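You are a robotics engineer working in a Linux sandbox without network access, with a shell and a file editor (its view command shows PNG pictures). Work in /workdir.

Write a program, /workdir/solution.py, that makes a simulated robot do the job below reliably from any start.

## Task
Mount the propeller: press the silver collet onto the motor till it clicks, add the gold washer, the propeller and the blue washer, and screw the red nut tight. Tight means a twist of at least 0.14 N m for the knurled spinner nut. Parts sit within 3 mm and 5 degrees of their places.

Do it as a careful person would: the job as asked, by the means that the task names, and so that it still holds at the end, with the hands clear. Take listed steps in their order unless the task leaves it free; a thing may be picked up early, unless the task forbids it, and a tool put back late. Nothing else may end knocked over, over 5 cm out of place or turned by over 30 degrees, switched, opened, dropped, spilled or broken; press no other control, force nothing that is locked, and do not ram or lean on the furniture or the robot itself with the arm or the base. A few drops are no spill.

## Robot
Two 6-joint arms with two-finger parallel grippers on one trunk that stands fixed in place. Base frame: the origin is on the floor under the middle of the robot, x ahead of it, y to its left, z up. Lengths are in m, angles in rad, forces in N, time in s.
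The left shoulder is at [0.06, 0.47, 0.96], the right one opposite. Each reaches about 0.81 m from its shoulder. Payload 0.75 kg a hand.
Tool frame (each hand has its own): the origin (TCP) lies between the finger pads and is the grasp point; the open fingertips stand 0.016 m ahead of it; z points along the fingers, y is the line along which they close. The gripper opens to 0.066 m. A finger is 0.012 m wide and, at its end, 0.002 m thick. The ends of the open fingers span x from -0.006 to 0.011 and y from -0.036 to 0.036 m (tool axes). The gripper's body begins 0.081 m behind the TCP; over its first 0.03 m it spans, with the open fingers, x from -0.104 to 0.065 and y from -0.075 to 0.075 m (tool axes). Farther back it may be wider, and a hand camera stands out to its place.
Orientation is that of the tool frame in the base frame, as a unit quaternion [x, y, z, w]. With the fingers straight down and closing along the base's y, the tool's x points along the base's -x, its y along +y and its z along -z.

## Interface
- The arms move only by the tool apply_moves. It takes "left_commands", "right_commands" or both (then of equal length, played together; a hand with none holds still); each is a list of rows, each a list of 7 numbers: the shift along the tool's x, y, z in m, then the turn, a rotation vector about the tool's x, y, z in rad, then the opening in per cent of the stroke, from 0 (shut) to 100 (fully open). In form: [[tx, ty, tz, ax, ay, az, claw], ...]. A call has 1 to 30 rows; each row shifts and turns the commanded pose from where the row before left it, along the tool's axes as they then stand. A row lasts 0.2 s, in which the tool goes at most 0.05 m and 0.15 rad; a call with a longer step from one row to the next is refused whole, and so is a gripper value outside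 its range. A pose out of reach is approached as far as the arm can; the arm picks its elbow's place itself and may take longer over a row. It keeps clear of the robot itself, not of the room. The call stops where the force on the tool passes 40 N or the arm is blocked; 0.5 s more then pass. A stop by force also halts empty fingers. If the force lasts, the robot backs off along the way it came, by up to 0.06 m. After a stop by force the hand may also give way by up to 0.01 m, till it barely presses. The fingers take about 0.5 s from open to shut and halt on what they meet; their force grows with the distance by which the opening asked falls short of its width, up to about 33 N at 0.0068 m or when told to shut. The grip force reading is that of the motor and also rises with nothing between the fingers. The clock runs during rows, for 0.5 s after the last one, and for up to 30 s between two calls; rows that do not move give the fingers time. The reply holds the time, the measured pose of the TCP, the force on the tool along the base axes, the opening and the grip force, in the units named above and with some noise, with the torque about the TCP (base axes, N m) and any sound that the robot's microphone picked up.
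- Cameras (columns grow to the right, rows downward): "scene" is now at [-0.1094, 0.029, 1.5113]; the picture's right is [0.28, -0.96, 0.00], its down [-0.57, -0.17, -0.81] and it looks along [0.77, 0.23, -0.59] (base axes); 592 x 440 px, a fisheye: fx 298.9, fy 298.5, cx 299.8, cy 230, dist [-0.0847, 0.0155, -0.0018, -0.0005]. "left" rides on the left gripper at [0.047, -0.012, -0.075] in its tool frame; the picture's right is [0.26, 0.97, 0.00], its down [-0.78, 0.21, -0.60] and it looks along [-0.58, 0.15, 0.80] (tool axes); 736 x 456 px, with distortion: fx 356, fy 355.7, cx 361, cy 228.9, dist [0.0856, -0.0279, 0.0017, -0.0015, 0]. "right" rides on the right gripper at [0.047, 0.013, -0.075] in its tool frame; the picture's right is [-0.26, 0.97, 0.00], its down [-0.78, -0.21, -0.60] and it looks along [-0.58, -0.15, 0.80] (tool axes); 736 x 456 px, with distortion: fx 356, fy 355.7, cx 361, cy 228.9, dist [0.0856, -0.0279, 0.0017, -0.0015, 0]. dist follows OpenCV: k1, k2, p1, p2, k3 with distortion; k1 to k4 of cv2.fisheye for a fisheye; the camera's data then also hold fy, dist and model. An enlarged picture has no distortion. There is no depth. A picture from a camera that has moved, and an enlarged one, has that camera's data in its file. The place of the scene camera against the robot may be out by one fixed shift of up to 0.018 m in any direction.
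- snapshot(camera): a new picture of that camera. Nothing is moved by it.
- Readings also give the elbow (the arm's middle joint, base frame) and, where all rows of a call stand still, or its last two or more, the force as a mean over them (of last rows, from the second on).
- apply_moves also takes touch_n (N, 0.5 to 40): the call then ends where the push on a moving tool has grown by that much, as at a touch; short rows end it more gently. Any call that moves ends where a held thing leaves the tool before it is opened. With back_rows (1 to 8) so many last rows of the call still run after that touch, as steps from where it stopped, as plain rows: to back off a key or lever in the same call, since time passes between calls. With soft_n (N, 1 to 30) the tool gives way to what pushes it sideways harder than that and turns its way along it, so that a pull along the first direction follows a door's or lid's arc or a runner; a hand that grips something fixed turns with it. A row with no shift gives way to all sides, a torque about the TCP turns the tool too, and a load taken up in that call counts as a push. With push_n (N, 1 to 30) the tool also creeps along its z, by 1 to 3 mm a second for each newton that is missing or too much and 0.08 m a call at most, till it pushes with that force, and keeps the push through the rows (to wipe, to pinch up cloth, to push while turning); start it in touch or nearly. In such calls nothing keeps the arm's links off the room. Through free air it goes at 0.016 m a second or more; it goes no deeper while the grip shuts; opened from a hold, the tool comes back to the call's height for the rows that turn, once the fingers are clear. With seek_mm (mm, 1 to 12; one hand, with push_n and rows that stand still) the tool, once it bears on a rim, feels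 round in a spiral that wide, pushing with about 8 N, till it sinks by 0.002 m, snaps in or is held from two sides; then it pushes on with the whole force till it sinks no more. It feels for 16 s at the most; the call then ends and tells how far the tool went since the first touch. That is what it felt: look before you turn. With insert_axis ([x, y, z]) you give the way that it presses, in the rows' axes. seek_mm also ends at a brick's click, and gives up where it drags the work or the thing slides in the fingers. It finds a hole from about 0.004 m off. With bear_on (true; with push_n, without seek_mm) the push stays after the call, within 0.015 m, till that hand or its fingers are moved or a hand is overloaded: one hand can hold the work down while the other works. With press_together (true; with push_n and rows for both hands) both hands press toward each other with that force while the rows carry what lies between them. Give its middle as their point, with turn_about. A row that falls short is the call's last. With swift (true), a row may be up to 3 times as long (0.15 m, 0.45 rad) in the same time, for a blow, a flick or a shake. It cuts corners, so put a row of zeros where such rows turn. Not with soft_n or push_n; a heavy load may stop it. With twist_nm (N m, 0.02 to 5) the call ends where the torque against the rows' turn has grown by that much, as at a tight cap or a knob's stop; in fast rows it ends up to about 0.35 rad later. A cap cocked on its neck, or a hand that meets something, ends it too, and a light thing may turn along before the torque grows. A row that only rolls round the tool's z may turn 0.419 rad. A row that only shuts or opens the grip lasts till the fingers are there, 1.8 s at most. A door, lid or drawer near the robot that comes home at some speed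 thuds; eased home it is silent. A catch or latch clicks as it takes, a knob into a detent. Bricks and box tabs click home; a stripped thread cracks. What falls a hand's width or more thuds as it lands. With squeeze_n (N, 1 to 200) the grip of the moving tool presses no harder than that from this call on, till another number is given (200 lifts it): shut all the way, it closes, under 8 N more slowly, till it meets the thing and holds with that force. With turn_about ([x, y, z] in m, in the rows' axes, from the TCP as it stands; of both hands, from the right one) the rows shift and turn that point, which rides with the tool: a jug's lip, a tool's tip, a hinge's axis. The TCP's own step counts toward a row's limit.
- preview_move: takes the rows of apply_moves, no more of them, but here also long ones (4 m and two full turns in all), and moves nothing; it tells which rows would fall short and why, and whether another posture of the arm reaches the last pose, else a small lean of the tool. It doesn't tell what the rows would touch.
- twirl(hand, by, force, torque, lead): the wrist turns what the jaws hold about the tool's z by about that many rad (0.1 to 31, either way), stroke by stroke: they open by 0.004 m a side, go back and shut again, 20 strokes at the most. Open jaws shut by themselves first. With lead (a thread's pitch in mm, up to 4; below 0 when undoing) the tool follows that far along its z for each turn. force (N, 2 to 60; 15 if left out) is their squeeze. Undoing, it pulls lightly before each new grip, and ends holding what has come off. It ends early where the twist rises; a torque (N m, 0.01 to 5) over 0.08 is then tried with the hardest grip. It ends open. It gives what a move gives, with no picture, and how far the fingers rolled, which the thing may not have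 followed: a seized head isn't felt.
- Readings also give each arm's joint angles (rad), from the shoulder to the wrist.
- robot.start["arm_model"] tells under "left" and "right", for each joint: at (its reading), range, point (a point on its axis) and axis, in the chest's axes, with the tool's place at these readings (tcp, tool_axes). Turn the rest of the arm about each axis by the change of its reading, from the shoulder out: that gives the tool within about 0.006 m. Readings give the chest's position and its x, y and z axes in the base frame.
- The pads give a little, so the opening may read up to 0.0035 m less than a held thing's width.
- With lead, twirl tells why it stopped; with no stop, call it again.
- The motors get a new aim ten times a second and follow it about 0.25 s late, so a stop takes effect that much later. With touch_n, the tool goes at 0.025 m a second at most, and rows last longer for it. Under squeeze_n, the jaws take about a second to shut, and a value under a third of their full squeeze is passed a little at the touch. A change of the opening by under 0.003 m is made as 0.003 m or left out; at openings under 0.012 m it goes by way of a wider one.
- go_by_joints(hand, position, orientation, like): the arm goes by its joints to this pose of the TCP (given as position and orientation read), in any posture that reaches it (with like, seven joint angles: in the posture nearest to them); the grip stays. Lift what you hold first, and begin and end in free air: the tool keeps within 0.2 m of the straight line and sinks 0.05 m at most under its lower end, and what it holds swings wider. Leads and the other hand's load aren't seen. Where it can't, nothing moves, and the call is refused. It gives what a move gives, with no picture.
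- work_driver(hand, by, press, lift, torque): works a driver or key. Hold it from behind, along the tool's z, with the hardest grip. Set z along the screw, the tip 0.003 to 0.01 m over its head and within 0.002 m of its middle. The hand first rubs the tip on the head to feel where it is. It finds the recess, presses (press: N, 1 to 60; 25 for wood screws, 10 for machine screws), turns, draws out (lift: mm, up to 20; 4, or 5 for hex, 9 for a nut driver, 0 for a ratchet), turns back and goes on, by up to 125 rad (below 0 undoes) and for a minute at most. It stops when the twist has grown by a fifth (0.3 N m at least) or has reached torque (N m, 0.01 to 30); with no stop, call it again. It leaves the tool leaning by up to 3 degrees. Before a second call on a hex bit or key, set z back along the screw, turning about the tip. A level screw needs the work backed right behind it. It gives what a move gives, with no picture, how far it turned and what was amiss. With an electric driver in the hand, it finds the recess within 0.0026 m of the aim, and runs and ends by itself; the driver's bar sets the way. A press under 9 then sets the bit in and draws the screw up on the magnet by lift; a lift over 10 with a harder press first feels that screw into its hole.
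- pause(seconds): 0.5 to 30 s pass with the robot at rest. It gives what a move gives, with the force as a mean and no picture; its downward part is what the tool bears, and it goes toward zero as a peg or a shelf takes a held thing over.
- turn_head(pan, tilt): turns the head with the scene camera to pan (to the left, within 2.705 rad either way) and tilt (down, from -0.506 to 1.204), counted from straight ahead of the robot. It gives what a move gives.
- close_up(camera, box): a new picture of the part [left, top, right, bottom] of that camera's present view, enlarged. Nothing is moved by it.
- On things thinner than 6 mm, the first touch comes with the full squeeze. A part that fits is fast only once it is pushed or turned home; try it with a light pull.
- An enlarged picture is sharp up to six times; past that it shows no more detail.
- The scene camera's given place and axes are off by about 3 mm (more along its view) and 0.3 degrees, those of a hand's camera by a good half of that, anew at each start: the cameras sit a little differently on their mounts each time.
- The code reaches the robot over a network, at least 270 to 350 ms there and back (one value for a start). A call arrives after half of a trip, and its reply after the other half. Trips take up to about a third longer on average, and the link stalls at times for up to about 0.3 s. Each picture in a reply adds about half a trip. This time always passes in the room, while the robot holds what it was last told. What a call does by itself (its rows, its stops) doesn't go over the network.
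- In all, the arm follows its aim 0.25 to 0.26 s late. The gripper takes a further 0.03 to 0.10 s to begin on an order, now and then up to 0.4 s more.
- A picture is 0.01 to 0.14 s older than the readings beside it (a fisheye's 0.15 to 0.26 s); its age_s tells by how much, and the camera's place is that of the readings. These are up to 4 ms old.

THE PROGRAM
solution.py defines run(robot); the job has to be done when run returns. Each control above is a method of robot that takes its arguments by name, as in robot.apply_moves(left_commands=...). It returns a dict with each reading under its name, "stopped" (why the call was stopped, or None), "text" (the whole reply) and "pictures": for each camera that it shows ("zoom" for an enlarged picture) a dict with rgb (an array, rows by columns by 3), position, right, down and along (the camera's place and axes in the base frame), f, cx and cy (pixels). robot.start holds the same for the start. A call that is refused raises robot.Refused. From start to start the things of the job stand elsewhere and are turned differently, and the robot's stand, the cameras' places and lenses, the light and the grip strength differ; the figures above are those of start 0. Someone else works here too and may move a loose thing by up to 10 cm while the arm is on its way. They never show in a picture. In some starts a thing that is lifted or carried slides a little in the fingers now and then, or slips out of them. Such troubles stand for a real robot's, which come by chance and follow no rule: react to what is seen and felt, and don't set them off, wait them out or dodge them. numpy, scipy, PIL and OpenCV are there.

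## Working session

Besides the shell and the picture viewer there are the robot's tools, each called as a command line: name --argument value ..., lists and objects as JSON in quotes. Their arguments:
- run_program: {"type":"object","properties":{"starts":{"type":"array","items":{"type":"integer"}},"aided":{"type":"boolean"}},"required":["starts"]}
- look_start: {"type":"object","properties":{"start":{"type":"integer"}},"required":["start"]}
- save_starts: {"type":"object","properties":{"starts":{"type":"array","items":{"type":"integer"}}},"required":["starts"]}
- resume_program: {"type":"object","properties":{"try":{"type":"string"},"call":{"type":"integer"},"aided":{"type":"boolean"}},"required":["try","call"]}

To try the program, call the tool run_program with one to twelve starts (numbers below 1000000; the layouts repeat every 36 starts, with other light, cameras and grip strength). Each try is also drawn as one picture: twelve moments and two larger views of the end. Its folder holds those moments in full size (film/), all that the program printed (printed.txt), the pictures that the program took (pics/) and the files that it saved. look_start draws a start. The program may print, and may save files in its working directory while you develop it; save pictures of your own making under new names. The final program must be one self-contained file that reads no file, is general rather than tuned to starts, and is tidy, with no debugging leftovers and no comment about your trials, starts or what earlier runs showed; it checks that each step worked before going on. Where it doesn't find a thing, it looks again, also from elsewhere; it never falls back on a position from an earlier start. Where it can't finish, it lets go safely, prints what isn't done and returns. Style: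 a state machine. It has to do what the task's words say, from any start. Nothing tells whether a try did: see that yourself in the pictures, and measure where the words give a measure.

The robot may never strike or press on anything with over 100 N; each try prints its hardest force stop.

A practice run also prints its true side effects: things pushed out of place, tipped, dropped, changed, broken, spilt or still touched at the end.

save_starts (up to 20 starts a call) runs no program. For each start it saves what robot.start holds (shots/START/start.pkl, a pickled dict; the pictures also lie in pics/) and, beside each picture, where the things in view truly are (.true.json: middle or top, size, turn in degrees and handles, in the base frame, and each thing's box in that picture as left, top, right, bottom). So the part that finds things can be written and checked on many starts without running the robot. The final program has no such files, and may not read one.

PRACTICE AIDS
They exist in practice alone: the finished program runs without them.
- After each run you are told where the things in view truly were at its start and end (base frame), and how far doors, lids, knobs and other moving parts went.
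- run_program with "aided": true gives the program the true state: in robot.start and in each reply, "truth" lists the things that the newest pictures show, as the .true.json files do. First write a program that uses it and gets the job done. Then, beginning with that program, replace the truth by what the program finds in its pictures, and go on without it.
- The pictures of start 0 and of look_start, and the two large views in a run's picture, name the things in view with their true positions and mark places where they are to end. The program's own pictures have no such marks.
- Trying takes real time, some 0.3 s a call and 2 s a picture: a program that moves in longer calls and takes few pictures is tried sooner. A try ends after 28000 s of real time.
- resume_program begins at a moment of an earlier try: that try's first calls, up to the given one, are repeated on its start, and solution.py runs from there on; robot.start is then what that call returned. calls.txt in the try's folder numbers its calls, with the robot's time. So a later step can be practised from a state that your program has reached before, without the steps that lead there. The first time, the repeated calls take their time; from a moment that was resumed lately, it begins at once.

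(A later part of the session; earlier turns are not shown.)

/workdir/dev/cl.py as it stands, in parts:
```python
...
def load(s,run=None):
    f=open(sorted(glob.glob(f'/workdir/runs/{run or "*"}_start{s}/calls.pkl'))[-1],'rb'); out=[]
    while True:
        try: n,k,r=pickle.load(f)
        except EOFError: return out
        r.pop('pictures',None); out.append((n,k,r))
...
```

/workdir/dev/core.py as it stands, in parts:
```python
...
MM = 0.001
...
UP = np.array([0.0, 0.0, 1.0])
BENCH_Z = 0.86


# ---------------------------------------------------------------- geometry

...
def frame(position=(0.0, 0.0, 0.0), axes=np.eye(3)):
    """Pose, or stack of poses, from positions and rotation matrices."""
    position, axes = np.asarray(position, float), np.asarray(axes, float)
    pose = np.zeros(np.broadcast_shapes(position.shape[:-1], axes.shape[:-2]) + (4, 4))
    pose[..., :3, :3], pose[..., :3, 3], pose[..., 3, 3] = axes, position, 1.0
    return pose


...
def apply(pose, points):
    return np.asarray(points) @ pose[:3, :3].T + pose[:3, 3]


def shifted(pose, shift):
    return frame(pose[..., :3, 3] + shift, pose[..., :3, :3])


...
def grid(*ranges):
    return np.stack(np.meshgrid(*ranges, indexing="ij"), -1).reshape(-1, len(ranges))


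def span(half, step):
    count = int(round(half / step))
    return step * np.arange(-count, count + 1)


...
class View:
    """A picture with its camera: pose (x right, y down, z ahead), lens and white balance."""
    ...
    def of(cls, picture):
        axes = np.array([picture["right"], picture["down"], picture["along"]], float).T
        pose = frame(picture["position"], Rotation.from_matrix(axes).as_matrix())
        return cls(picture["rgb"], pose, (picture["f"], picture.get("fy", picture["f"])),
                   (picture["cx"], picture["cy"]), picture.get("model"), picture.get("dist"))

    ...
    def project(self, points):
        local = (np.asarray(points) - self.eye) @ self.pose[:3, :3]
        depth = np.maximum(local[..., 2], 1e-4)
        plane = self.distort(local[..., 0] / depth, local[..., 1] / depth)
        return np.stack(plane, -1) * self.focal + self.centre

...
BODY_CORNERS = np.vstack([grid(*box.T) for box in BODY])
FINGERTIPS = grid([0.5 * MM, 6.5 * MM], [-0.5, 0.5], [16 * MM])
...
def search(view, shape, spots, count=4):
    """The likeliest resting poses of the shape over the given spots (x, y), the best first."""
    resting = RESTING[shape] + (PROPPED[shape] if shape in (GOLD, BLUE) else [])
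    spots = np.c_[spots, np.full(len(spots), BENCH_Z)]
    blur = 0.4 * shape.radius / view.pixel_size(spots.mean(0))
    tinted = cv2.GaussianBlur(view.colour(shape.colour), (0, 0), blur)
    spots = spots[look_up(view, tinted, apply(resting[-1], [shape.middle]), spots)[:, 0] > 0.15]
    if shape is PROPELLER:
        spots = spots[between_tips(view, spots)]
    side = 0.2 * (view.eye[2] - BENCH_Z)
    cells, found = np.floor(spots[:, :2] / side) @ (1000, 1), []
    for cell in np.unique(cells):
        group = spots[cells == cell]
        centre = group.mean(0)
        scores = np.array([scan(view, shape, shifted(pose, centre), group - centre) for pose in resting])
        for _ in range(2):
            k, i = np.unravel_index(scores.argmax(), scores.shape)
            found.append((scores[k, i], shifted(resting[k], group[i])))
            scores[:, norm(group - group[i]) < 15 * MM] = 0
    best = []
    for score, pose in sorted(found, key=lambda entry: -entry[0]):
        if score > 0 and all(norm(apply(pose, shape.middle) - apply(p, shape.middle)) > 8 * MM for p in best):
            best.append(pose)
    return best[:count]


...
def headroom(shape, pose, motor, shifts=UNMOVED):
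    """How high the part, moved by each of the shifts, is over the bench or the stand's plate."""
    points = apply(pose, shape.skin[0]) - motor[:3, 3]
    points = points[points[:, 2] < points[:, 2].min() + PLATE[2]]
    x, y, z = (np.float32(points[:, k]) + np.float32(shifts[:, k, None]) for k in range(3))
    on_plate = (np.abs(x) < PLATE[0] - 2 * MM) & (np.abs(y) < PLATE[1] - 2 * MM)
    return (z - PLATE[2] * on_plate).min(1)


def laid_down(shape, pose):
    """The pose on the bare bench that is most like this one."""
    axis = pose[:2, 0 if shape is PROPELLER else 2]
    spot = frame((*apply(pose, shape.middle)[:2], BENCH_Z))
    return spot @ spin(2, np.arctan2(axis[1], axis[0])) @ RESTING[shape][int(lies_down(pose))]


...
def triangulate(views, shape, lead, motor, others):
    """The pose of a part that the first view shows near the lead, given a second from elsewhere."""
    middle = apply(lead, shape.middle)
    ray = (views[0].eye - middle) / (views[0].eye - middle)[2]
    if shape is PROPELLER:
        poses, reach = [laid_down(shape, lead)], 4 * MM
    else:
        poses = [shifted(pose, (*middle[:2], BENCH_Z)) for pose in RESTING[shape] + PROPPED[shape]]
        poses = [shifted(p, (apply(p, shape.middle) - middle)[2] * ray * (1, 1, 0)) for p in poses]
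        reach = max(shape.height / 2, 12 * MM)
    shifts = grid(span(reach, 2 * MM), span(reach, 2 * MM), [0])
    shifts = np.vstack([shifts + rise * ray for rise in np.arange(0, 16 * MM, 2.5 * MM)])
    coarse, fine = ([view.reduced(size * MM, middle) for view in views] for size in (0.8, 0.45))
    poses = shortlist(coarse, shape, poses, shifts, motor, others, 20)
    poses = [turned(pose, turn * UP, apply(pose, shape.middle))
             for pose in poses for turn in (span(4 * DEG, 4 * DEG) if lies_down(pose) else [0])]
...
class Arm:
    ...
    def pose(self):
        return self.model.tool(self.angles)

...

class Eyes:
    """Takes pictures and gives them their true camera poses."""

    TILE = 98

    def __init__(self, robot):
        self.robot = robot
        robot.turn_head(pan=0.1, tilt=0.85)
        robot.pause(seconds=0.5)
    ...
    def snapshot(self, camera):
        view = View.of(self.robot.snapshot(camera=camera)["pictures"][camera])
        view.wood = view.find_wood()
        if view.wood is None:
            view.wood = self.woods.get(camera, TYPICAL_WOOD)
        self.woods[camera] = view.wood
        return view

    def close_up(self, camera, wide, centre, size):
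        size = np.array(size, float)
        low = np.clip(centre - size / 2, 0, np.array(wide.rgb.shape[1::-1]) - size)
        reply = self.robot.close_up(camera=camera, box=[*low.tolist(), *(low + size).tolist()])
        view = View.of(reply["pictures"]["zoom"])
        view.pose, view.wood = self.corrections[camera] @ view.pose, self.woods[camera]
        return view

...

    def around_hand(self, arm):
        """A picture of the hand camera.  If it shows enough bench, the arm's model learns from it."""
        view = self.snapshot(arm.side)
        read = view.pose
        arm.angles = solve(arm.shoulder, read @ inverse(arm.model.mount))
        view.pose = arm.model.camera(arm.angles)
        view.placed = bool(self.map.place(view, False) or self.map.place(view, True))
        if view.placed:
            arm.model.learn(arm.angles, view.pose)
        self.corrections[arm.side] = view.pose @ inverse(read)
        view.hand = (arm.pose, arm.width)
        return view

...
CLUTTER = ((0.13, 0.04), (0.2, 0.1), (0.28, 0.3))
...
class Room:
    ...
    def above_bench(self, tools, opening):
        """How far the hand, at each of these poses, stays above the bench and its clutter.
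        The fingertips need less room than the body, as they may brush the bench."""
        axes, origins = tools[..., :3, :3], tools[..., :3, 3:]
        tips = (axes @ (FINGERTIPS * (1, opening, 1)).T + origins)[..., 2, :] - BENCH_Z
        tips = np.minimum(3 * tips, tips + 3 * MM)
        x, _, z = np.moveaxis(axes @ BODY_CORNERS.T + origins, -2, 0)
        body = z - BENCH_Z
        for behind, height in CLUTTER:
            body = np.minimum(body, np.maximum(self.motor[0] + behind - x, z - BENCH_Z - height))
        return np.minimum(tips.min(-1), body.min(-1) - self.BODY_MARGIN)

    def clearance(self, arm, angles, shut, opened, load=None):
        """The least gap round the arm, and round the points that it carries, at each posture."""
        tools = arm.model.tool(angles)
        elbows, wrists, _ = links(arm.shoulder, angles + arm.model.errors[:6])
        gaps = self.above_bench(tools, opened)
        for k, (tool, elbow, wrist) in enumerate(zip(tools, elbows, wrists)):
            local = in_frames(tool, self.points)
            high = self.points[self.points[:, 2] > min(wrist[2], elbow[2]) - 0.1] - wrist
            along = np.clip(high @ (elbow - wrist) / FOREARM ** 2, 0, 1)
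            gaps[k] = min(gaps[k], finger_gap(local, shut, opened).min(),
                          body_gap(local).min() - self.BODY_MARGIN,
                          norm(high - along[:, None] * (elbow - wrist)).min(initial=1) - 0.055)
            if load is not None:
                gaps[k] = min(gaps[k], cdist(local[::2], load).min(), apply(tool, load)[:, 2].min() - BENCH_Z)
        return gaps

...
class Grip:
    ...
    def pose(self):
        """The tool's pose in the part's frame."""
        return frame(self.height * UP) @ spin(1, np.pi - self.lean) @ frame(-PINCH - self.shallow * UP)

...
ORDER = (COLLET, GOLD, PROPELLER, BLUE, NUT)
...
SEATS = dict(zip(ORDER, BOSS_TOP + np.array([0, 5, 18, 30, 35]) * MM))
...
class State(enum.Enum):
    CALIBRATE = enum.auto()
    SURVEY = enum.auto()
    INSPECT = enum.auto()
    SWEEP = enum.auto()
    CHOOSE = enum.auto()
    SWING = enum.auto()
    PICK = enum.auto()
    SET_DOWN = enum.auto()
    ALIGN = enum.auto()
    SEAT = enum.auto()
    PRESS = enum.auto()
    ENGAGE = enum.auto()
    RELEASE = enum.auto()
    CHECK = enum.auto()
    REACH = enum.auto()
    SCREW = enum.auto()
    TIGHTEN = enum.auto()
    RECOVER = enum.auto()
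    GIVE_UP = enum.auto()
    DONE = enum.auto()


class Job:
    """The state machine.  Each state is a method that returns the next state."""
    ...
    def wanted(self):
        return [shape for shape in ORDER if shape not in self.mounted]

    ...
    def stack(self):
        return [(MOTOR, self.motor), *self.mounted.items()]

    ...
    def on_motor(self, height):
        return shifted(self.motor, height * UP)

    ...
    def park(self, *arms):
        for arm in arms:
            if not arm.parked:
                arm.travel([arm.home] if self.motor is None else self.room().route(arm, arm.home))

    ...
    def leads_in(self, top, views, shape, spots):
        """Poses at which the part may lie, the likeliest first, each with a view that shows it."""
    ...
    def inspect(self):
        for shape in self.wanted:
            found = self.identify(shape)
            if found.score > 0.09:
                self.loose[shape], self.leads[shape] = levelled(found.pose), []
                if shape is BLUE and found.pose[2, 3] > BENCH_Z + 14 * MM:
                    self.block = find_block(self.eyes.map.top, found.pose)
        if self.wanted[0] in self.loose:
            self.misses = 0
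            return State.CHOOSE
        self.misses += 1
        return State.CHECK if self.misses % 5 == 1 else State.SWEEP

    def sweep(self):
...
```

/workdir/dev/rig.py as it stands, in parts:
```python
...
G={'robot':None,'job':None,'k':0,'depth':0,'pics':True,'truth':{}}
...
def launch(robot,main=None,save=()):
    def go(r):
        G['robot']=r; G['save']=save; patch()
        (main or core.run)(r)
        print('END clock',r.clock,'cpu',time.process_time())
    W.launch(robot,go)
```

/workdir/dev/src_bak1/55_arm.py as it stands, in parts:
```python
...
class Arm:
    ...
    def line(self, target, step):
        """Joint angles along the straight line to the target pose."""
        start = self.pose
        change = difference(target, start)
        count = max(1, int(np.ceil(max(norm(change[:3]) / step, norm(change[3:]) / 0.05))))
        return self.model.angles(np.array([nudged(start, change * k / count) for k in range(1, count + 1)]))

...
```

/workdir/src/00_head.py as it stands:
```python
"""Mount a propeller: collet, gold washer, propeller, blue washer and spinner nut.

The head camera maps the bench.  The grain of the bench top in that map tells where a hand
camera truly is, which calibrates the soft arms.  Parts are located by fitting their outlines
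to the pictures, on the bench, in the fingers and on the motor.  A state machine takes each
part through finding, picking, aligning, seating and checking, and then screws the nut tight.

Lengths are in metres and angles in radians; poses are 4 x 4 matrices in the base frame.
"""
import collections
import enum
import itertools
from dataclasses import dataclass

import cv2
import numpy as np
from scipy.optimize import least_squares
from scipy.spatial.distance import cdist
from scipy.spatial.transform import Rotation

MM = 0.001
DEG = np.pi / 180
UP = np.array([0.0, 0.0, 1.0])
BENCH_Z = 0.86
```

```bash
cd /workdir && cat src/30_shapes.py src/10_geometry.py; grep -n BENCH_Z src/*.py | wc -l
```

```text
# ---------------------------------------------------------------- shapes and outline fitting

class Shape:
    """A turned part.  Its z axis points up once it is mounted; its origin is at its base.

    The profile lists (radius, height, sharp) in mm, outward along the base and then upward.
    Marks are further points (x, y, z in mm) by colour that help to tell it from other things.
    """

    CELL = 0.25 * MM

    def __init__(self, name, colour, profile, marks=None):
        self.name, self.colour = name, colour
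        self.profile = np.array([p[:2] for p in profile], float) * MM
        self.sharp = np.array([bool(p[2]) for p in profile])
        self.radius, self.height = self.profile.max(0)
        self.middle = np.array([0.0, 0.0, self.height / 2])
        self.marks = {c: np.array(points, float) * MM for c, points in (marks or {}).items()}
        size = (np.array([self.height, self.radius]) / self.CELL).astype(int) + 6
        section = np.zeros(size + (0, 4), np.uint8)
        corners = (self.profile / self.CELL + (4, 2)).round().astype(np.int32)
        corners[self.profile[:, 0] == 0, 0] = 0
        cv2.fillPoly(section, [corners], 1)
        self.section = cv2.erode(section, np.ones((3, 3)))[:, 4:] > 0
        self.skin = self.surface(max(self.radius / 3.5, 2.5 * MM))

    def holds(self, points):
        """Which of these points, in the shape's own frame, lie inside it."""
        rows = np.clip(points[..., 2] / self.CELL + 2.5, 0, self.section.shape[0] - 1)
        columns = np.hypot(points[..., 0], points[..., 1]) / self.CELL + 0.5
        columns = np.minimum(columns, self.section.shape[1] - 1)
        return self.section[rows.astype(int), columns.astype(int)]

    def faces(self, step):
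        """Rings (radius, height) that cover the surface, with the outward normal of each."""
        starts, runs = self.profile[:-1], np.diff(self.profile, axis=0)
        counts = np.maximum(1, np.rint(norm(runs) / step)).astype(int)
        face = np.repeat(np.arange(len(runs)), counts)
        share = (np.arange(len(face)) - (np.cumsum(counts) - counts)[face] + 0.5) / counts[face]
        return starts[face] + share[:, None] * runs[face], unit(runs[:, ::-1] * (1, -1))[face]

    def surface(self, step):
        """Points all over the surface, and their normals."""
        points, normals = [], []
        for (radius, height), (out, up) in zip(*self.faces(step)):
            count = max(4, int(2 * np.pi * radius / step))
            points.append(ring(radius, height, count))
            normals.append(ring(out, up, count))
        return np.vstack(points), np.vstack(normals)

    def outline(self, eye, step):
        """Points on rims and silhouettes as seen from `eye`, and the directions across them."""
        points, normals = [], []
        for radius, height in self.profile[self.sharp]:
            rim = ring(radius, height, max(12, int(2 * np.pi * radius / step)))
            points.append(rim)
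            normals.append(unit(rim * (1, 1, 0) * (height - eye[2]) - np.outer((rim - eye)[:, :2] * rim[:, :2] @ (1, 1), UP)))
        (radius, height), (out, up) = (columns.T for columns in self.faces(step))
        cosine = (out * radius - up * (eye[2] - height)) / (out * norm(eye[:2]) + 1e-12)
        grazed = np.abs(cosine) < 1
        for side in (-1, 1):
            turn = np.arctan2(eye[1], eye[0]) + side * np.arccos(np.clip(cosine, -1, 1))
            points.append(np.c_[radius * np.cos(turn), radius * np.sin(turn), height][grazed])
            normals.append(np.c_[out * np.cos(turn), out * np.sin(turn), up][grazed])
        return np.vstack(points), np.vstack(normals)


def ring(radius, height, count):
    turn = (np.arange(count) + 0.5) * 2 * np.pi / count
    return np.c_[radius * np.cos(turn), radius * np.sin(turn), np.full(count, height)]


UNMOVED = np.zeros((1, 3))
SIGHT_LINE = np.geomspace(0.4 * MM, 60 * MM, 22)[:, None, None]
FAR_SIGHT_LINE = np.arange(50 * MM, 260 * MM, 12 * MM)[:, None, None]


def visible(view, points, solids):
    """Which points the view shows, past the given (shape, pose) solids and the hand."""
    towards = unit(view.eye - points)
    line = points + SIGHT_LINE * towards
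    seen = view.contains(view.project(points), 4)
    for shape, pose in solids:
        seen &= ~shape.holds(apply(inverse(pose), line)).any(0)
    if view.hand:
        tool, width = view.hand
        seen &= finger_gap(in_frames(tool, line), width, width).min(0) > 0.8 * MM
        if norm(view.eye - tool[:3, 3]) > 0.3:
            seen &= body_gap(in_frames(tool, points + FAR_SIGHT_LINE * towards)).min(0) > 0
    return seen


def seen_outline(view, shape, pose, step, others=()):
    points, normals = shape.outline(apply(inverse(pose), view.eye), step)
    points, normals = apply(pose, points), normals @ pose[:3, :3].T
    seen = visible(view, points, [(shape, pose), *others])
    return points[seen], normals[seen]


def look_up(view, image, points, shifts=UNMOVED, layers=0):
    """Values of a map (in the given layers) at the points, for each shift of the points."""
    height, width = image.shape[-2:]
    axes = view.pose[:3, :3] * (*view.focal, 1)
    own, moves = np.float32((points - view.eye) @ axes), np.float32(shifts @ axes)
    x, y, depth = (own[:, k] + moves[:, k, None] for k in range(3))
    column = np.clip(x / depth + np.float32(view.centre[0] + 0.5), 0, width - 1).astype(np.int32)
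    row = np.clip(y / depth + np.float32(view.centre[1] + 0.5), 0, height - 1).astype(np.int32)
    return image.ravel()[(layers * height + row) * width + column]


def halo(view, shape, pose):
    """Points that appear a little outside the shape's silhouette."""
    middle = apply(pose, shape.middle)
    ray = unit(middle - view.eye)
    side = unit(np.cross(ray, view.pose[:3, 1]))
    plane = np.array([side, np.cross(ray, side)])
    flat = (apply(pose, shape.skin[0]) - middle) @ plane.T
    directions = ring(1, 0, 24)[:, :2]
    outermost = flat[np.argmax(directions @ flat.T, 1)]
    hull = outermost + 5.5 * MM * directions
    return middle + np.vstack([hull, *(hull + t * (np.roll(hull, 1, 0) - hull) for t in (0.33, 0.67))]) @ plane


def colour_score(view, shape, pose, shifts, others=()):
    """How much the shape's visible parts show their colours and its surroundings do not."""
    points, normals = apply(pose, shape.skin[0]), shape.skin[1] @ pose[:3, :3].T
    facing = points[np.sum(normals * unit(view.eye - points), 1) > 0.35]
    groups = [(shape.colour, facing[::len(facing) // 40 + 1])]
    groups += [(colour, apply(pose, marks)) for colour, marks in shape.marks.items()]
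    groups = [(c, p[visible(view, p, [(shape, pose), *others])]) for c, p in groups]
    scores = [look_up(view, view.colour(c), p, shifts).mean(1) for c, p in groups if len(p)]
    if not scores:
        return np.zeros(len(shifts))
    outside = look_up(view, view.colour(shape.colour), halo(view, shape, pose)[::2], shifts).mean(1)
    return np.mean(scores, 0) * (1 - outside)


def scan(view, shape, pose, shifts, others=(), colourless=0.2):
    """How well the view agrees with the shape at this pose moved by each of the shifts."""
    points, normals = seen_outline(view, shape, pose, 3 * MM, others)
    if len(points) < 8:
        return np.zeros(len(shifts))
    across = view.project(points + MM * normals) - view.project(points)
    layers = np.rint(np.arctan2(across[:, 1], across[:, 0]) * 8 / np.pi).astype(np.int32) % 8
    edges = look_up(view, view.edges(), points, shifts, layers).mean(1)
    return edges * (colourless + colour_score(view, shape, pose, shifts, others))


class Edges:
    """The edge strength across a shape's outline, sampled in one or more views."""

    SAMPLES = 41

    def __init__(self, views, shape, pose, reach, others):
        self.offsets = np.linspace(-reach, reach, self.SAMPLES)
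        centre = apply(pose, shape.middle)
        rows, strengths, pixels = [np.zeros((0, 6))], [np.zeros((0, self.SAMPLES))], [[]]
        for view in views:
            pixel = view.pixel_size(centre)
            step = max(1.2 * MM, 3 * pixel)
            points, normals = seen_outline(view, shape, pose, step, others)
            if len(points):
                strengths.append(self.sample(view, points, normals, step, pixel))
                rows.append(np.c_[normals, np.cross(points - pose[:3, 3], normals)])
                pixels.append(np.full(len(points), pixel))
        self.jacobian, self.strength = np.vstack(rows), np.vstack(strengths)
        self.noise = 0.1 * MM + 0.4 * np.concatenate(pixels)

    def sample(self, view, points, normals, step, pixel):
        along = unit(np.cross(normals, points - view.eye))
        spacing = self.offsets[1] - self.offsets[0]
        lines = points[:, None] + self.offsets[:, None] * normals[:, None]
        colours = np.mean([cv2.remap(view.rgb, view.project(lines + t * step * along[:, None])
                                     .astype(np.float32), None, cv2.INTER_LINEAR,
                                     borderMode=cv2.BORDER_REPLICATE)
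                           for t in (-0.4, -0.2, 0, 0.2, 0.4)], 0, dtype=np.float32)
        width = max(0.8 * pixel / spacing, 0.6)
        sharp, level = (cv2.GaussianBlur(colours, (0, 1), sigma, borderType=cv2.BORDER_REPLICATE)
                        for sigma in (width, 5 * width))
        strength = norm(contrast(np.gradient(sharp, axis=1) * 2 * width / (level + 12)))
        return strength / (strength + 0.06)

    def best_step(self, spread, rng):
        """The step of the pose, among many tried at random, that puts most of it on edges."""
        strength = self.strength - self.strength.mean(1, keepdims=True)
        strength = np.pad(strength.astype(np.float32), ((0, 0), (1, 1)))
        spacing, index = self.offsets[1] - self.offsets[0], np.arange(len(strength))
        best, scale = np.zeros(6), 1.0
        for blur in (2.0, 1.5, 1.0, 0.6):
            smooth = cv2.GaussianBlur(strength, (0, 1), blur)
            draws = best + scale * rng.standard_normal((900, 6)) * rng.random((900, 1)) ** 0.5
            draws[0] = best
            slots = draws @ (self.jacobian @ spread).T / spacing + self.SAMPLES / 2 + 1
            score = smooth[index, np.clip(slots, 0, self.SAMPLES + 1).astype(int)].mean(1)
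            best, scale = draws[np.argmax(score - 0.003 * (draws ** 2).sum(1))], scale / 2
        return spread @ best

    def nearest(self):
        """For each outline point the offset of the most likely edge, and its weight."""
        s, index = self.strength, np.arange(len(self.strength))
        peak = np.zeros_like(s)
        peak[:, 1:-1] = s[:, 1:-1] * (s[:, 1:-1] >= s[:, :-2]) * (s[:, 1:-1] > s[:, 2:])
        closeness = 1 / (1 + (self.offsets / (2.5 * self.noise[:, None])) ** 2)
        k = np.clip(np.argmax(peak ** 2 * closeness, 1), 1, self.SAMPLES - 2)
        before, at, after = s[index, k - 1], s[index, k], s[index, k + 1]
        part = np.clip(0.5 * (before - after) / np.minimum(before - 2 * at + after, -1e-6), -1, 1)
        offset = self.offsets[k] + part * (self.offsets[1] - self.offsets[0])
        weight = np.clip(peak[index, k] / 0.5, 0, 1) ** 2 / (1 + (offset / (1.5 * self.noise)) ** 2)
        return offset, weight


@dataclass
class Fit:
    """A pose, with how strong the edges along its outline are, what share of the outline has an
    edge at all, and how well the colours agree."""

    pose: np.ndarray
    support: float = 0.0
    coverage: float = 0.0
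    colour: float = 0.0

    @property
    def score(self):
        return self.support * self.coverage ** 2 * (0.2 + self.colour)

    @property
    def convincing(self):
        """Glare can wash the colours out, so a very clear outline does without them."""
        return self.support > (0.1 if self.colour > 0.2 else 0.4)


def leeway(shift, turn, axes=np.eye(3)):
    """How far a pose may be off: shifts (mm) and turns (degrees) along the given axes."""
    spread = np.zeros((6, 6))
    spread[:3, :3] = axes * np.asarray(shift) * MM
    spread[3:, 3:] = axes * np.asarray(turn) * DEG
    return spread


def fit(views, shape, pose, spread, others=(), reach=3 * MM):
    """The pose near the given one at which the shape's outline lies on edges in the views."""
    views = [v for v in views if v.contains(v.project(apply(pose, shape.middle)), -30)]
    rng = np.random.default_rng(0)
    axis = pose[:3, 2]
    spread = spread.copy()
    spread[3:] -= np.outer(axis, axis @ spread[3:])
    spread[:3] -= np.cross(spread[3:].T, axis * shape.middle[2]).T
    start, found = pose, np.zeros(6)
    for stage in range(7):
        edges = Edges(views, shape, pose, reach if stage < 1 else 1.5 * MM, others)
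        if len(edges.strength) < 12:
            return Fit(start)
        if stage < 2:
            scale = min(1.0, 0.6 * edges.offsets[-1] / norm(edges.jacobian @ spread).mean())
            found += np.linalg.pinv(spread) @ edges.best_step(spread * scale, rng)
        else:
            offset, weight = edges.nearest()
            rows = edges.jacobian @ spread / edges.noise[:, None]
            weighted = 0.2 * rows.T * weight
            found += np.linalg.solve(weighted @ rows + np.eye(6),
                                     weighted @ (offset / edges.noise) - found)
        pose = nudged(start, spread @ found)
    return judge(views, shape, pose, others)


def judge(views, shape, pose, others=()):
    """How well the views bear out the shape at this very pose."""
    strength = Edges(views, shape, pose, 3 * MM, others).strength
    if len(strength) < 12:
        return Fit(pose)
    middle = Edges.SAMPLES // 2
    along = strength[:, middle - 1:middle + 2].max(1)
    colour = max(colour_score(view, shape, pose, UNMOVED, others)[0] for view in views)
    return Fit(pose, along.mean() - strength.mean(), np.mean(along > 0.25), colour)


# ---------------------------------------------------------------- geometry

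def unit(v):
    v = np.asarray(v, float)
    return v / (np.linalg.norm(v, axis=-1, keepdims=True) + 1e-12)


def norm(v):
    return np.linalg.norm(v, axis=-1)


def wrap(angle):
    return (angle + np.pi) % (2 * np.pi) - np.pi


def rot(vector):
    return Rotation.from_rotvec(vector).as_matrix()


def rotvec(matrix):
    return Rotation.from_matrix(matrix).as_rotvec()


def frame(position=(0.0, 0.0, 0.0), axes=np.eye(3)):
    """Pose, or stack of poses, from positions and rotation matrices."""
    position, axes = np.asarray(position, float), np.asarray(axes, float)
    pose = np.zeros(np.broadcast_shapes(position.shape[:-1], axes.shape[:-2]) + (4, 4))
    pose[..., :3, :3], pose[..., :3, 3], pose[..., 3, 3] = axes, position, 1.0
    return pose


def spin(axis, angle):
    """Pose, or stack of poses, that turns about the x, y or z axis (0, 1, 2)."""
    angle = np.asarray(angle, float)
    pose = np.broadcast_to(np.eye(4), angle.shape + (4, 4)).copy()
    i, j = (axis + 1) % 3, (axis + 2) % 3
    pose[..., i, i] = pose[..., j, j] = np.cos(angle)
    pose[..., j, i], pose[..., i, j] = np.sin(angle), -np.sin(angle)
    return pose


def inverse(pose):
    axes = np.swapaxes(pose[..., :3, :3], -1, -2)
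    return frame(-(axes @ pose[..., :3, 3:])[..., 0], axes)


def apply(pose, points):
    return np.asarray(points) @ pose[:3, :3].T + pose[:3, 3]


def shifted(pose, shift):
    return frame(pose[..., :3, 3] + shift, pose[..., :3, :3])


def nudged(pose, step):
    """The pose shifted by step[:3] and turned about its own origin by step[3:], in base axes."""
    return frame(pose[:3, 3] + step[:3], rot(step[3:]) @ pose[:3, :3])


def difference(pose, other):
    """The step that nudges `other` onto `pose`."""
    return np.r_[pose[:3, 3] - other[:3, 3], rotvec(pose[:3, :3] @ other[:3, :3].T)]


def angle_between(a, b):
    return np.arccos(np.clip(np.sum(unit(a) * unit(b), -1), -1, 1))


def grid(*ranges):
    return np.stack(np.meshgrid(*ranges, indexing="ij"), -1).reshape(-1, len(ranges))


def span(half, step):
    count = int(round(half / step))
    return step * np.arange(-count, count + 1)
22
```

View /workdir/runs/025_start218/film/11_1290s.png

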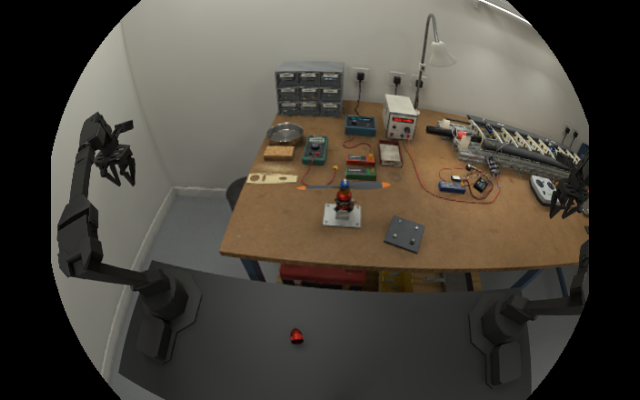

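```bash
cd /workdir && cat > dev/t60.py <<'EOF'
import sys,json,glob; sys.path.insert(0,'/workdir/dev')
from core import *
ims=[]
for d in ('025_start218','025_start225','025_start216','025_start223'):
    j=json.load(open(f'runs/{d}/pics/003_scene.json')); j['rgb']=cv2.imread(f'runs/{d}/pics/003_scene.png')[...,::-1].copy()
    v=View.of(j)
    step=0.002
    cells=grid(np.arange(250),np.arange(600))*step+(-0.2,-0.6)
    px=v.project(np.c_[cells,np.full(len(cells),0.832)]).reshape(250,600,2).astype(np.float32)
    im=cv2.remap(v.rgb,px,None,cv2.INTER_LINEAR)[...,::-1].copy()
    for x in (-0.1,0,0.1,0.15,0.2): cv2.line(im,(0,int((x+0.2)/step)),(25,int((x+0.2)/step)),(0,255,0)); cv2.line(im,(290,int((x+0.2)/step)),(310,int((x+0.2)/step)),(0,255,0))
    for y in (-0.4,-0.3,0.3,0.4): cv2.line(im,(int((y+0.6)/step),90),(int((y+0.6)/step),110),(0,255,255))
    ims.append(im[::-1,::-1])
cv2.imwrite('v/a.png',np.vstack([np.hstack(ims[:2]),np.hstack(ims[2:])]))
EOF
python3 dev/t60.py; grep -h "^   motor" runs/02[24]*/out.txt runs/020*/out.txt | sort | awk '{print $2,$3,$4}' | tr '\n' ';'; cat src/50_kinematics.py
```

```text
[ 449.3 -147.9;[358.6 4.2 860.;[400.5 3.8 860.;[400.9 4.6 860.;[402.3 156.8 860.;[402.4 53.7 860.;[403.2 155.4 860.;[403.9 59. 860.;[404.8 307.3 860.;[405.1 8.4 860.;[405.2 54.5 860.;[405.4 7.8 860.;[405.6 5.6 860.;[406.5 -94.3 860.;[406.6 1. 860.;[406.7 104.4 860.;[407.3 98.3 860.;[408.5 107.7 860.;[410.1 52.5 860.;[410.6 6.4 860.;[449.2 156.1 860.;[451.3 154.1 860.;[452.5 260. 860.;[454.7 157.2 860.;[455.8 -50.6 860.;[458.7 -50.6 860.;[459.3 150.1 860.;[460.1 -47.2 860.;[460.3 154.1 860.;[462.8 50.7 860.;[498.5 62.4 860.;[502.5 106.8 860.;[503.4 156. 860.;[503.7 102.8 860.;[506.4 6.6 860.;[507.1 103.7 860.;

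# ---------------------------------------------------------------- kinematics and calibration

UPPER_ARM, FOREARM, HAND_LENGTH = 0.3059, 0.3, 0.1997
JOINT_LOW = np.array([-2.9, -1.5, 0.22, -2.9, 0.25, -2.95])
JOINT_HIGH = np.array([2.9, 1.35, 2.6, 2.9, 1.98, 2.95])


def links(shoulder, angles):
    """Elbow and wrist positions and the tool's pose for (a stack of) joint angles."""
    a = np.moveaxis(angles, -1, 0)
    elbow = frame(shoulder) @ spin(2, a[0]) @ spin(1, a[1]) @ frame(UPPER_ARM * UP)
    wrist = elbow @ spin(1, a[2]) @ frame(FOREARM * UP)
    tool = wrist @ spin(2, a[3]) @ spin(1, a[4]) @ spin(2, a[5]) @ frame(HAND_LENGTH * UP)
    return elbow[..., :3, 3], wrist[..., :3, 3], tool


def forward(shoulder, angles):
    return links(shoulder, angles)[2]


def solve(shoulder, tool):
    """Joint angles, elbow up, for (a stack of) tool poses; a straight elbow if out of reach."""
    x, y, z = np.moveaxis(tool[..., :3, 3] - HAND_LENGTH * tool[..., :3, 2] - shoulder, -1, 0)
    cosine = (x * x + y * y + z * z - UPPER_ARM ** 2 - FOREARM ** 2) / (2 * UPPER_ARM * FOREARM)
    waist, elbow = np.arctan2(y, x), np.arccos(np.clip(cosine, -1, 1))
    pitch = (np.arctan2(np.hypot(x, y), z)
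             - np.arctan2(FOREARM * np.sin(elbow), UPPER_ARM + FOREARM * np.cos(elbow)))
    w = spin(1, -pitch - elbow) @ spin(2, -waist) @ tool
    return np.stack([waist, pitch, elbow, np.arctan2(w[..., 1, 2], w[..., 0, 2]),
                     np.arccos(np.clip(w[..., 2, 2], -1, 1)),
                     np.arctan2(w[..., 2, 1], -w[..., 2, 0])], -1)


def slack(angles):
    """How far the joints are from the nearest end of their working range."""
    return np.minimum(angles - JOINT_LOW, JOINT_HIGH - angles).min(-1)


class ArmModel:
    """Where the hand truly is, given the joint readings.

    Its errors are six joint offsets, a shift and turn of the camera on its mount and a shift
    of the shoulder.  What the newest picture still shows beyond these is kept as `rest`.
    """

    PRIOR = np.r_[[1.5 * DEG] * 3, [3.5 * DEG] * 3, [1.2 * MM] * 3, [0.2 * DEG] * 3, [0.7 * MM] * 3]
    LOOSE = np.r_[PRIOR[:12], [4 * MM] * 3]
    NOISE = np.r_[[0.3 * MM] * 3, [0.08 * DEG] * 3]

    def __init__(self, shoulder, mount):
        self.shoulder, self.mount = shoulder, mount
        self.errors, self.rest = np.zeros(15), np.zeros(6)
        self.sightings = []

    def camera_with(self, errors, angles):
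        tool = forward(self.shoulder + errors[12:], angles + errors[:6])
        return tool @ nudged(self.mount, errors[6:12])

    def tool(self, angles):
        tool = forward(self.shoulder + self.errors[12:], angles + self.errors[:6])
        return frame(tool[..., :3, 3] + self.rest[:3], rot(self.rest[3:]) @ tool[..., :3, :3])

    def camera(self, angles):
        return self.tool(angles) @ nudged(self.mount, self.errors[6:12])

    def angles(self, tool):
        """The joint readings at which the hand is truly at this pose."""
        tool = frame(tool[..., :3, 3] - self.rest[:3], rot(-self.rest[3:]) @ tool[..., :3, :3])
        return solve(self.shoulder + self.errors[12:], tool) - self.errors[:6]

    def room(self, angles):
        """The joints' slack, as read and in truth."""
        return np.minimum(slack(angles), (angles + self.errors[:6] - JOINT_LOW)[..., [2, 4]].min(-1))

    def learn(self, angles, camera):
        """Take in one more sighting of the camera's true pose."""
        self.sightings.append((angles, camera))
        readings, seen = (np.array(column) for column in zip(*self.sightings[-40:]))

        def misfit(scaled):
            cameras = self.camera_with(scaled * self.LOOSE, readings)
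            turns = rotvec(cameras[:, :3, :3] @ np.swapaxes(seen[:, :3, :3], 1, 2))
            gaps = np.c_[cameras[:, :3, 3] - seen[:, :3, 3], turns]
            return np.r_[(gaps / self.NOISE).ravel(), scaled]

        self.errors = least_squares(misfit, self.errors / self.LOOSE, loss="soft_l1",
                                    f_scale=2, max_nfev=12).x * self.LOOSE
        self.rest = np.zeros(6)
        tool = camera @ inverse(nudged(self.mount, self.errors[6:12]))
        self.rest = difference(tool, self.tool(angles))


HEAD_PRIOR = np.r_[[10 * MM] * 3, [0.3 * DEG] * 3]


def calibrate(head, models, shots):
    """Solve for the head camera's error and the arms' errors together.

    Each shot is (model, joint readings, located pose, rays of the hand camera, the same spots
    as rays of the head camera).  Gives the head camera's correction and each shot's pose.
    """
    shots = [(m, q, pose, a[::len(a) // 60 + 1], b[::len(a) // 60 + 1]) for m, q, pose, a, b in shots]
    first = 6 + 15 * len(models)

    def unpack(x):
        errors = x[6:first].reshape(-1, 15) * ArmModel.PRIOR
        poses = [nudged(shot[2], step * ArmModel.NOISE) for shot, step in zip(shots, x[first:].reshape(-1, 6))]
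        return x[:6] * HEAD_PRIOR, errors, poses

    def misfit(x):
        correction, errors, poses = unpack(x)
        true_head, terms = nudged(head, correction), [x[:first]]
        for (model, angles, _, own, theirs), pose in zip(shots, poses):
            terms.append((on_bench(pose, own) - on_bench(true_head, theirs)).ravel() / (0.25 * MM))
            expected = model.camera_with(errors[models.index(model)], angles)
            terms.append(difference(pose, expected) / ArmModel.NOISE)
        return np.concatenate(terms)

    result = least_squares(misfit, np.zeros(first + 6 * len(shots)), method="lm", max_nfev=600)
    correction, errors, poses = unpack(result.x)
    for model, own in zip(models, errors):
        model.errors = own
    return correction, poses
```

View /workdir/v/a.png

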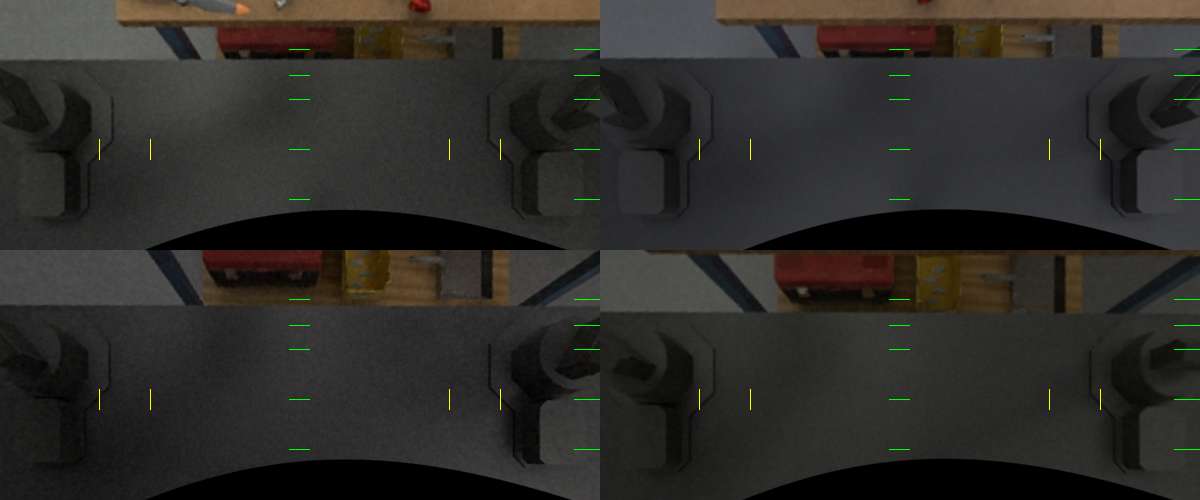

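```bash
cd /workdir && cp -r src dev/src_v1 && python3 - <<'EOF'
import re
def sub(f,a,b,n=1):
    s=open(f).read(); assert s.count(a)>=1,(f,a); assert n==0 or s.count(a)==n,(f,a,s.count(a)); open(f,'w').write(s.replace(a,b))
sub('src/00_head.py','BENCH_Z = 0.86\n','''BENCH_Z = 0.86
# The robot's own deck, between the bases of its arms.
DECK_Z, DECK_FRONT = 0.832, 0.18
''')
open('src/10_geometry.py','a').write('''

def grounded(points):
    """What lies straight under the points: the bench top or, nearer by, the robot's deck."""
    x, y = points[..., 0], points[..., 1]
    return np.stack([x, y, np.where(x < DECK_FRONT, DECK_Z, BENCH_Z)], -1)


def altitude(points):
    return (points - grounded(points))[..., 2]
''')
f='src/38_search.py'
sub(f,"    spots = np.c_[spots, np.full(len(spots), BENCH_Z)]\n","    spots = grounded(spots)\n")
sub(f,'''    """How high the part, moved by each of the shifts, is over the bench or the stand's plate."""
    points = apply(pose, shape.skin[0]) - motor[:3, 3]
''','''    """How high the part, moved by each of the shifts, is over the ground or the stand's plate."""
    points = apply(pose, shape.skin[0]) - (*motor[:2, 3], grounded(pose[:3, 3])[2])
''')
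sub(f,'''    """The pose on the bare bench that is most like this one."""''','''    """The pose on bare ground that is most like this one."""''')
sub(f,"spot = frame((*apply(pose, shape.middle)[:2], BENCH_Z))","spot = frame(grounded(apply(pose, shape.middle)))")
sub(f,"shifted(pose, (*middle[:2], BENCH_Z)) for pose","shifted(pose, grounded(middle)) for pose")
f='src/65_room.py'
sub(f,'''        axes, origins = tools[..., :3, :3], tools[..., :3, 3:]
        tips = (axes @ (FINGERTIPS * (1, opening, 1)).T + origins)[..., 2, :] - BENCH_Z
        tips = np.minimum(3 * tips, tips + 3 * MM)
        x, _, z = np.moveaxis(axes @ BODY_CORNERS.T + origins, -2, 0)
        body = z - BENCH_Z
        for behind, height in CLUTTER:
            body = np.minimum(body, np.maximum(self.motor[0] + behind - x, z - BENCH_Z - height))
''','''        axes, origins = np.swapaxes(tools[..., :3, :3], -1, -2), tools[..., None, :3, 3]
        tips = altitude(FINGERTIPS * (1, opening, 1) @ axes + origins)
        tips = np.minimum(3 * tips, tips + 3 * MM)
        corners = BODY_CORNERS @ axes + origins
        body, beyond = altitude(corners), corners[..., 0] - self.motor[0]
        for behind, height in CLUTTER:
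            body = np.minimum(body, np.maximum(behind - beyond, corners[..., 2] - BENCH_Z - height))
''')
sub(f,"apply(tool, load)[:, 2].min() - BENCH_Z)","altitude(apply(tool, load)).min())")
f='src/60_eyes.py'
sub(f,'''    def around_hand(self, arm):''','''    def deck(self):
        """An enlarged picture of the robot's own deck."""
        pixels = self.wide.project(grounded(DECK_SPOTS[::50]))
        low, high = pixels.min(0) - 10, pixels.max(0) + 10
        return self.close_up("scene", self.wide, (low + high) / 2, high - low)

    def around_hand(self, arm):''')
sub(f,'''class Eyes:''','''DECK_SPOTS = grid(np.arange(-0.08, DECK_FRONT, 2 * MM), span(0.32, 2 * MM))


class Eyes:''')
f='src/80_job.py'
sub(f,"    SWEEP = enum.auto()\n","    SCOUR = enum.auto()\n    SWEEP = enum.auto()\n")
sub(f,'''        return State.CHECK if self.misses % 5 == 1 else State.SWEEP
''','''        return {1: State.CHECK, 2: State.SCOUR}.get(self.misses % 6, State.SWEEP)

    def scour(self):
        """Search the robot's own deck, onto which a dropped part may have bounced."""
        self.park(*self.arms)
        shape, view = self.wanted[0], self.eyes.deck()
        self.leads[shape] = self.leads_in(view, [view], shape, DECK_SPOTS)[:2]
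        return State.INSPECT
''')
EOF
python3 build.py && cat > solution.py <<'EOF'
import sys; sys.path.insert(0,'/workdir/dev')
import rig, core
from core import *
def main(robot):
    s=dict(robot.pause(seconds=0.5)); s['pictures']={c:robot.snapshot(camera=c)['pictures'][c] for c in('left','right')}
    robot.start=s
    job=Job(robot); rig.G['job']=job
    job.step(State.CALIBRATE)
    for sh in ORDER[:4]:
        job.mounted[sh]=job.on_motor(SEATS[sh]); job.leads[sh]=[]
    job.clicked=True
    job.run(State.SURVEY)
def run(robot): rig.launch(robot, main, save=('SCOUR','CHOOSE'))
EOF
```

```text
(no output)
```

resume_program --try "025_start218" --call 257 --aided true

```text
start 218: the program ran to its end; ended at 1225 s after 216 calls; force stops 0; side effects: none; picture: runs/032_start218/film.png
truly, at the start (base frame, m): drive washer middle [0.445, 0.16, 0.867], turned 84.0 degrees; propeller middle [0.277, 0.221, 0.866], turned -100.0 degrees; prop washer middle [0.316, -0.198, 0.881], turned -110.0 degrees; collet middle [0.275, 0.024, 0.866], turned -131.0 degrees; knurled spinner nut middle [0.261, -0.224, 0.875], turned -122.0 degrees; peg block middle [0.351, -0.182, 0.872], turned -110.0 degrees; flight battery middle [0.59, -0.05, 0.876], turned -86.0 degrees; multimeter lead middle [0.565, 0.097, 0.868]; spare wing rib middle [0.55, 0.255, 0.862], turned -87.0 degrees; flight battery middle [0.566, -0.388, 0.876], turned -90.0 degrees
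truly, at the end (base frame, m): drive washer middle [0.405, 0.005, 0.974], turned 86.0 degrees; propeller middle [0.405, 0.005, 0.987], turned -81.0 degrees; prop washer middle [0.405, 0.005, 0.995], turned -22.0 degrees; knurled spinner nut middle [0.405, 0.005, 1.017], turned -75.0 degrees; battery plug middle [0.566, -0.424, 0.894], turned -90.0 degrees; black battery lead middle [0.598, -0.534, 0.871]; red battery lead middle [0.601, -0.527, 0.871]; flight controller middle [0.613, -0.538, 0.869], turned 46.0 degrees; flight battery middle [0.566, -0.388, 0.876], turned -90.0 degrees; yellow data tail middle [0.635, -0.564, 0.895]; teal data tail middle [0.635, -0.566, 0.893]
truly, parts that move: multimeter dial turns from -50 (shut) to 50 (open) degrees: -50 at the start, -50 to -50 on the way, -50 at the end; charger start key slides from 0 (shut) to 2 (open) mm: -0 at the start, -0 to -0 on the way, -0 at the end
```

```bash
cd /workdir && sed -n '/== SURVEY/,/== REACH/p' runs/032_start218/out.txt | cut -c1-220 | head -90; tail -5 runs/032_start218/out.txt | cut -c1-200
```

```text
== SURVEY  call 34 clock 712 cpu 25 rss 285
== INSPECT  call 43 clock 712 cpu 30 rss 380
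   [45] travel left via 1 q [-0.59, 1.01, 0.64, -0.8, 1.25, -1.77] left [-0.   0.2  0.1 -0.3 -0.1  0.1] w 65.9 
   learn surprise [-0.7 -0.3 -0.4  0.1 -0.1  0.2] rest [-0.   0.  -0.1  0.1 -0.1  0.1]
   tri red nut: 446.4 12.3 32.3 tilt 18.6@75 sc 0.05 T[37 92 -14 t104 y-77.0]  f001
   [49] travel left via 2 q [-0.62, 1.17, 0.29, -0.3, 1.68, 1.46] left [-0.1  0.6 -0.3 -0.1  0.3  0. ] w 65.9 
   learn surprise [-0.8  0.7 -1.2 -0.1  0.   0.1] rest [-0.2  0.  -0.6 -0.  -0.   0.1]
   tri red nut: 443.2 -1.9 30.5 tilt 110.9@-33 sc 0.01 T[37 92 -14 t104 y-77.0]  f002
   [53] travel left via 2 q [-0.6, 1.05, 0.55, -0.79, 1.28, -1.82] left [ 0.  -0.3  0.4 -0.3 -0.3  0.2] w 65.9 
   learn surprise [ 0.4  0.1  0.5  0.1 -0.1 -0.1] rest [ 0.2  0.2 -0.   0.1 -0.1  0. ]
   tri red nut: 448.4 11.6 35.5 tilt 17.3@50 sc 0.05 T[37 92 -14 t104 y-77.0]  f003
== CHECK  call 55 clock 780 cpu 41 rss 380
   [57] travel left via 1 q [0.52, -0.24, 1.6, -0.0, 1.78, 0.52] left [ 0.1 -0.2  0.4 -0.1 -0.3  0.3] w 65.9 
   on_axis red nut: 413.0 5.9 161.5 tilt 0.3@-31 sup 0.09 cov 0.88 col 0.00 off seat [0.  0.3 5. ] T[37 92 -14 t104 y-77.0]  f004
== SURVEY  call 58 clock 795 cpu 41 rss 380
== INSPECT  call 67 clock 795 cpu 46 rss 380
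   [69] travel left via 1 q [-0.59, 1.02, 0.63, -0.8, 1.26, -1.77] left [ 0.1  0.1  0.1 -0.6 -0.1  0.2] w 65.9 
   learn surprise [-0.1 -0.1 -0.1 -0.   0.  -0. ] rest [ 0.   0.  -0.1  0.  -0.  -0. ]
   tri red nut: 446.2 13.2 32.6 tilt 22.3@75 sc 0.03 T[37 92 -14 t104 y-77.0]  f005
   [73] travel left via 2 q [-0.63, 1.17, 0.29, -0.3, 1.68, 1.46] left [-0.2 -0.4  1.  -0.2 -0.6  0.1] w 65.9 
   learn surprise [-0.6  0.5 -0.4 -0.   0.   0.2] rest [-0.2  0.2 -0.3 -0.   0.   0.1]
   tri red nut: 443.0 11.9 31.8 tilt 19.6@83 sc 0.01 T[37 92 -14 t104 y-77.0]  f006
   [77] travel left via 2 q [-0.6, 1.05, 0.54, -0.79, 1.28, -1.82] left [-0.  -0.   0.6 -0.2 -0.4  0.2] w 65.9 
   learn surprise [ 0.3 -0.3  0.2  0.1 -0.1 -0.1] rest [ 0.1  0.  -0.1  0.1 -0.   0. ]
   tri red nut: 448.5 11.2 37.0 tilt 18.8@4 sc 0.04 T[37 92 -14 t104 y-77.0]  f007
== SCOUR  call 79 clock 850 cpu 56 rss 380
   [81] travel left via 1 q [0.52, -0.24, 1.6, -0.0, 1.78, 0.52] left [ 0.5  0.   0.  -0.1 -0.   0.5] w 65.9 
== INSPECT  call 82 clock 863 cpu 57 rss 380
   [84] travel left via 0 q [-1.66, 0.3, 1.69, 0.22, 1.26, 1.1] left [-0.  -0.1  0.1 -0.   0.  -0. ] w 65.9 
   tri red nut: 45.9 92.3 -13.5 tilt 103.0@17 sc 0.49 T[37 92 -14 t104 y-77.0] UNPLACED f008
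== CHOOSE  call 86 clock 874 cpu 60 rss 380
   plan red nut cost 0.6 left h 8.5 lean -50 sh -3.5 
== PICK red nut call 86 clock 874 cpu 60 rss 380
   [87] travel left via 2 q [-1.21, 0.51, 1.86, -0.99, 1.21, 2.28] left [-0.   0.2  0.3 -0.1  0.1 -0.3] w 41.9 
   [90] glide x1 left [-0.1  0.7  0.3 -0.1  0.1  0. ] F [ 1.3 -0.8  1.2] Tq [0.0, 0.1, -0.01] w 41.9 
   fit[pick] red nut: 45.9 93.2 -13.9 tilt 103.9@18 sup 0.43 cov 1.00 col 0.91 moved [ 0.1  0.9 -0.1 -0.2  0.8  0.2] T[37 92 -14 t104 y-77.0] UNPLACED f009
   [93] glide x1 left [-0.4  0.9 -0.9  0.1  0.3  0.2] F [ 0.4 -0.9  1.5] Tq [0.0, -0.08, -0.06] w 41.9 
   [93] settle x0 left [-0.4  0.9 -0.9  0.1  0.3  0.2] F [ 0.4 -0.9  1.5] Tq [0.0, -0.08, -0.06] w 41.9 
   [94] glide x1 left [ 0.3  0.  -0.6  0.1 -0.1 -0.1] F [-0.8 -1.2  2.2] Tq [0.07, 0.05, -0.1] w 41.9 
   [94] settle x0 left [ 0.3  0.  -1.6  0.1 -0.1 -0.1] F [-0.8 -1.2  2.2] Tq [0.07, 0.05, -0.1] w 41.9 
   [95] grip 0 F [-1.7  1.3  3.1] Tq [-0.08, -0.1, 0.06] w 28.4 ff 24.8
   [96] glide x1 left [-0.8  0.6 -0.9  0.1  0.   0.2] F [ 0.1 -1.2 -3.1] Tq [0.03, 0.05, -0.04] w 28.4 
== ALIGN red nut call 96 clock 897 cpu 61 rss 380
   [98] travel left via 2 q [-1.19, 0.74, 0.89, 0.89, 1.27, 1.79] left [ 0.  -0.2  0.1  0.3 -0.4 -0.1] w 28.4 
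   learn surprise [-0.7 -0.5  0.5 -0.   0.1  0. ] rest [-0.5 -0.2  0.3  0.   0.   0. ]
   in_fingers red nut: 413.4 5.8 189.1 tilt 0.5@-60 sup 0.38 cov 1.00 col 0.66 moved(tool) [-0.1  0.3  1.1  0.3  0.2  0.3] T[406 5 187 t1 y-72.0]  f010
== SEAT red nut call 101 clock 907 cpu 62 rss 380
   [102] glide x1 left [ 1.   1.8 -1.  -0.  -0.3  0.2] F [ 2.3 -7.4  0.7] Tq [0.06, 0.08, 0.12] w 28.4 | held [ -1.1  -1.8 158.9] tilt 0.3
   [104] settle x2 left [ 0.1 -0.4 -2.6 -0.2 -0.1 -0.5] F [-0.4 -0.4 -1.8] Tq [0.03, 0.05, 0.07] w 28.4 | held [ -0.1   0.6 159.6] tilt 0.2
   [105] seek 19s F [-1.7  2.9  3.3] Tq [0.12, -0.2, -0.14] w 28.3 | held [  0.6  -1.  146.1] tilt 2.8
== ENGAGE red nut call 105 clock 932 cpu 62 rss 380
== RELEASE red nut call 107 clock 937 cpu 62 rss 380
   [108] grip 42 F [ 1.9 -3.  -0.4] Tq [0.03, -0.06, -0.02] w 42.2 ff 0.1
   [109] travel left via 0 q [-0.97, 0.37, 1.41, 0.26, 0.43, 2.86] left [-0.  -0.2 -0.   0.1 -0.2  0.1] w 42.2 
== CHECK red nut call 109 clock 940 cpu 62 rss 380
   [111] travel left via 0 q [0.52, -0.24, 1.6, -0.0, 1.78, 0.52] left [-0.1  0.1 -0.1 -0.   0.2 -0.1] w 42.2 
   on_axis red nut: 412.9 5.6 165.4 tilt 0.5@-180 sup 0.25 cov 1.00 col 0.98 off seat [ 0.2 -0.   8.9] T[405 5 165 t0 y-122.0]  f011
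== REACH red nut call 112 clock 953 cpu 63 rss 380
== CHECK red nut call 213 clock 1214 cpu 68 rss 380
   [215] travel left via 0 q [0.52, -0.24, 1.6, -0.0, 1.78, 0.52] left [ 0.6  0.7 -0.4 -0.5 -0.3  0.7] w 50.2 
   on_axis red nut: 412.9 5.6 158.1 tilt 0.9@-177 sup 0.25 cov 1.00 col 0.92 off seat [ 0.3 -0.1  1.6] T[405 5 157 t0 y-75.0]  f016
The red nut is mounted.
END clock 1224.1 cpu 68.721277247
```

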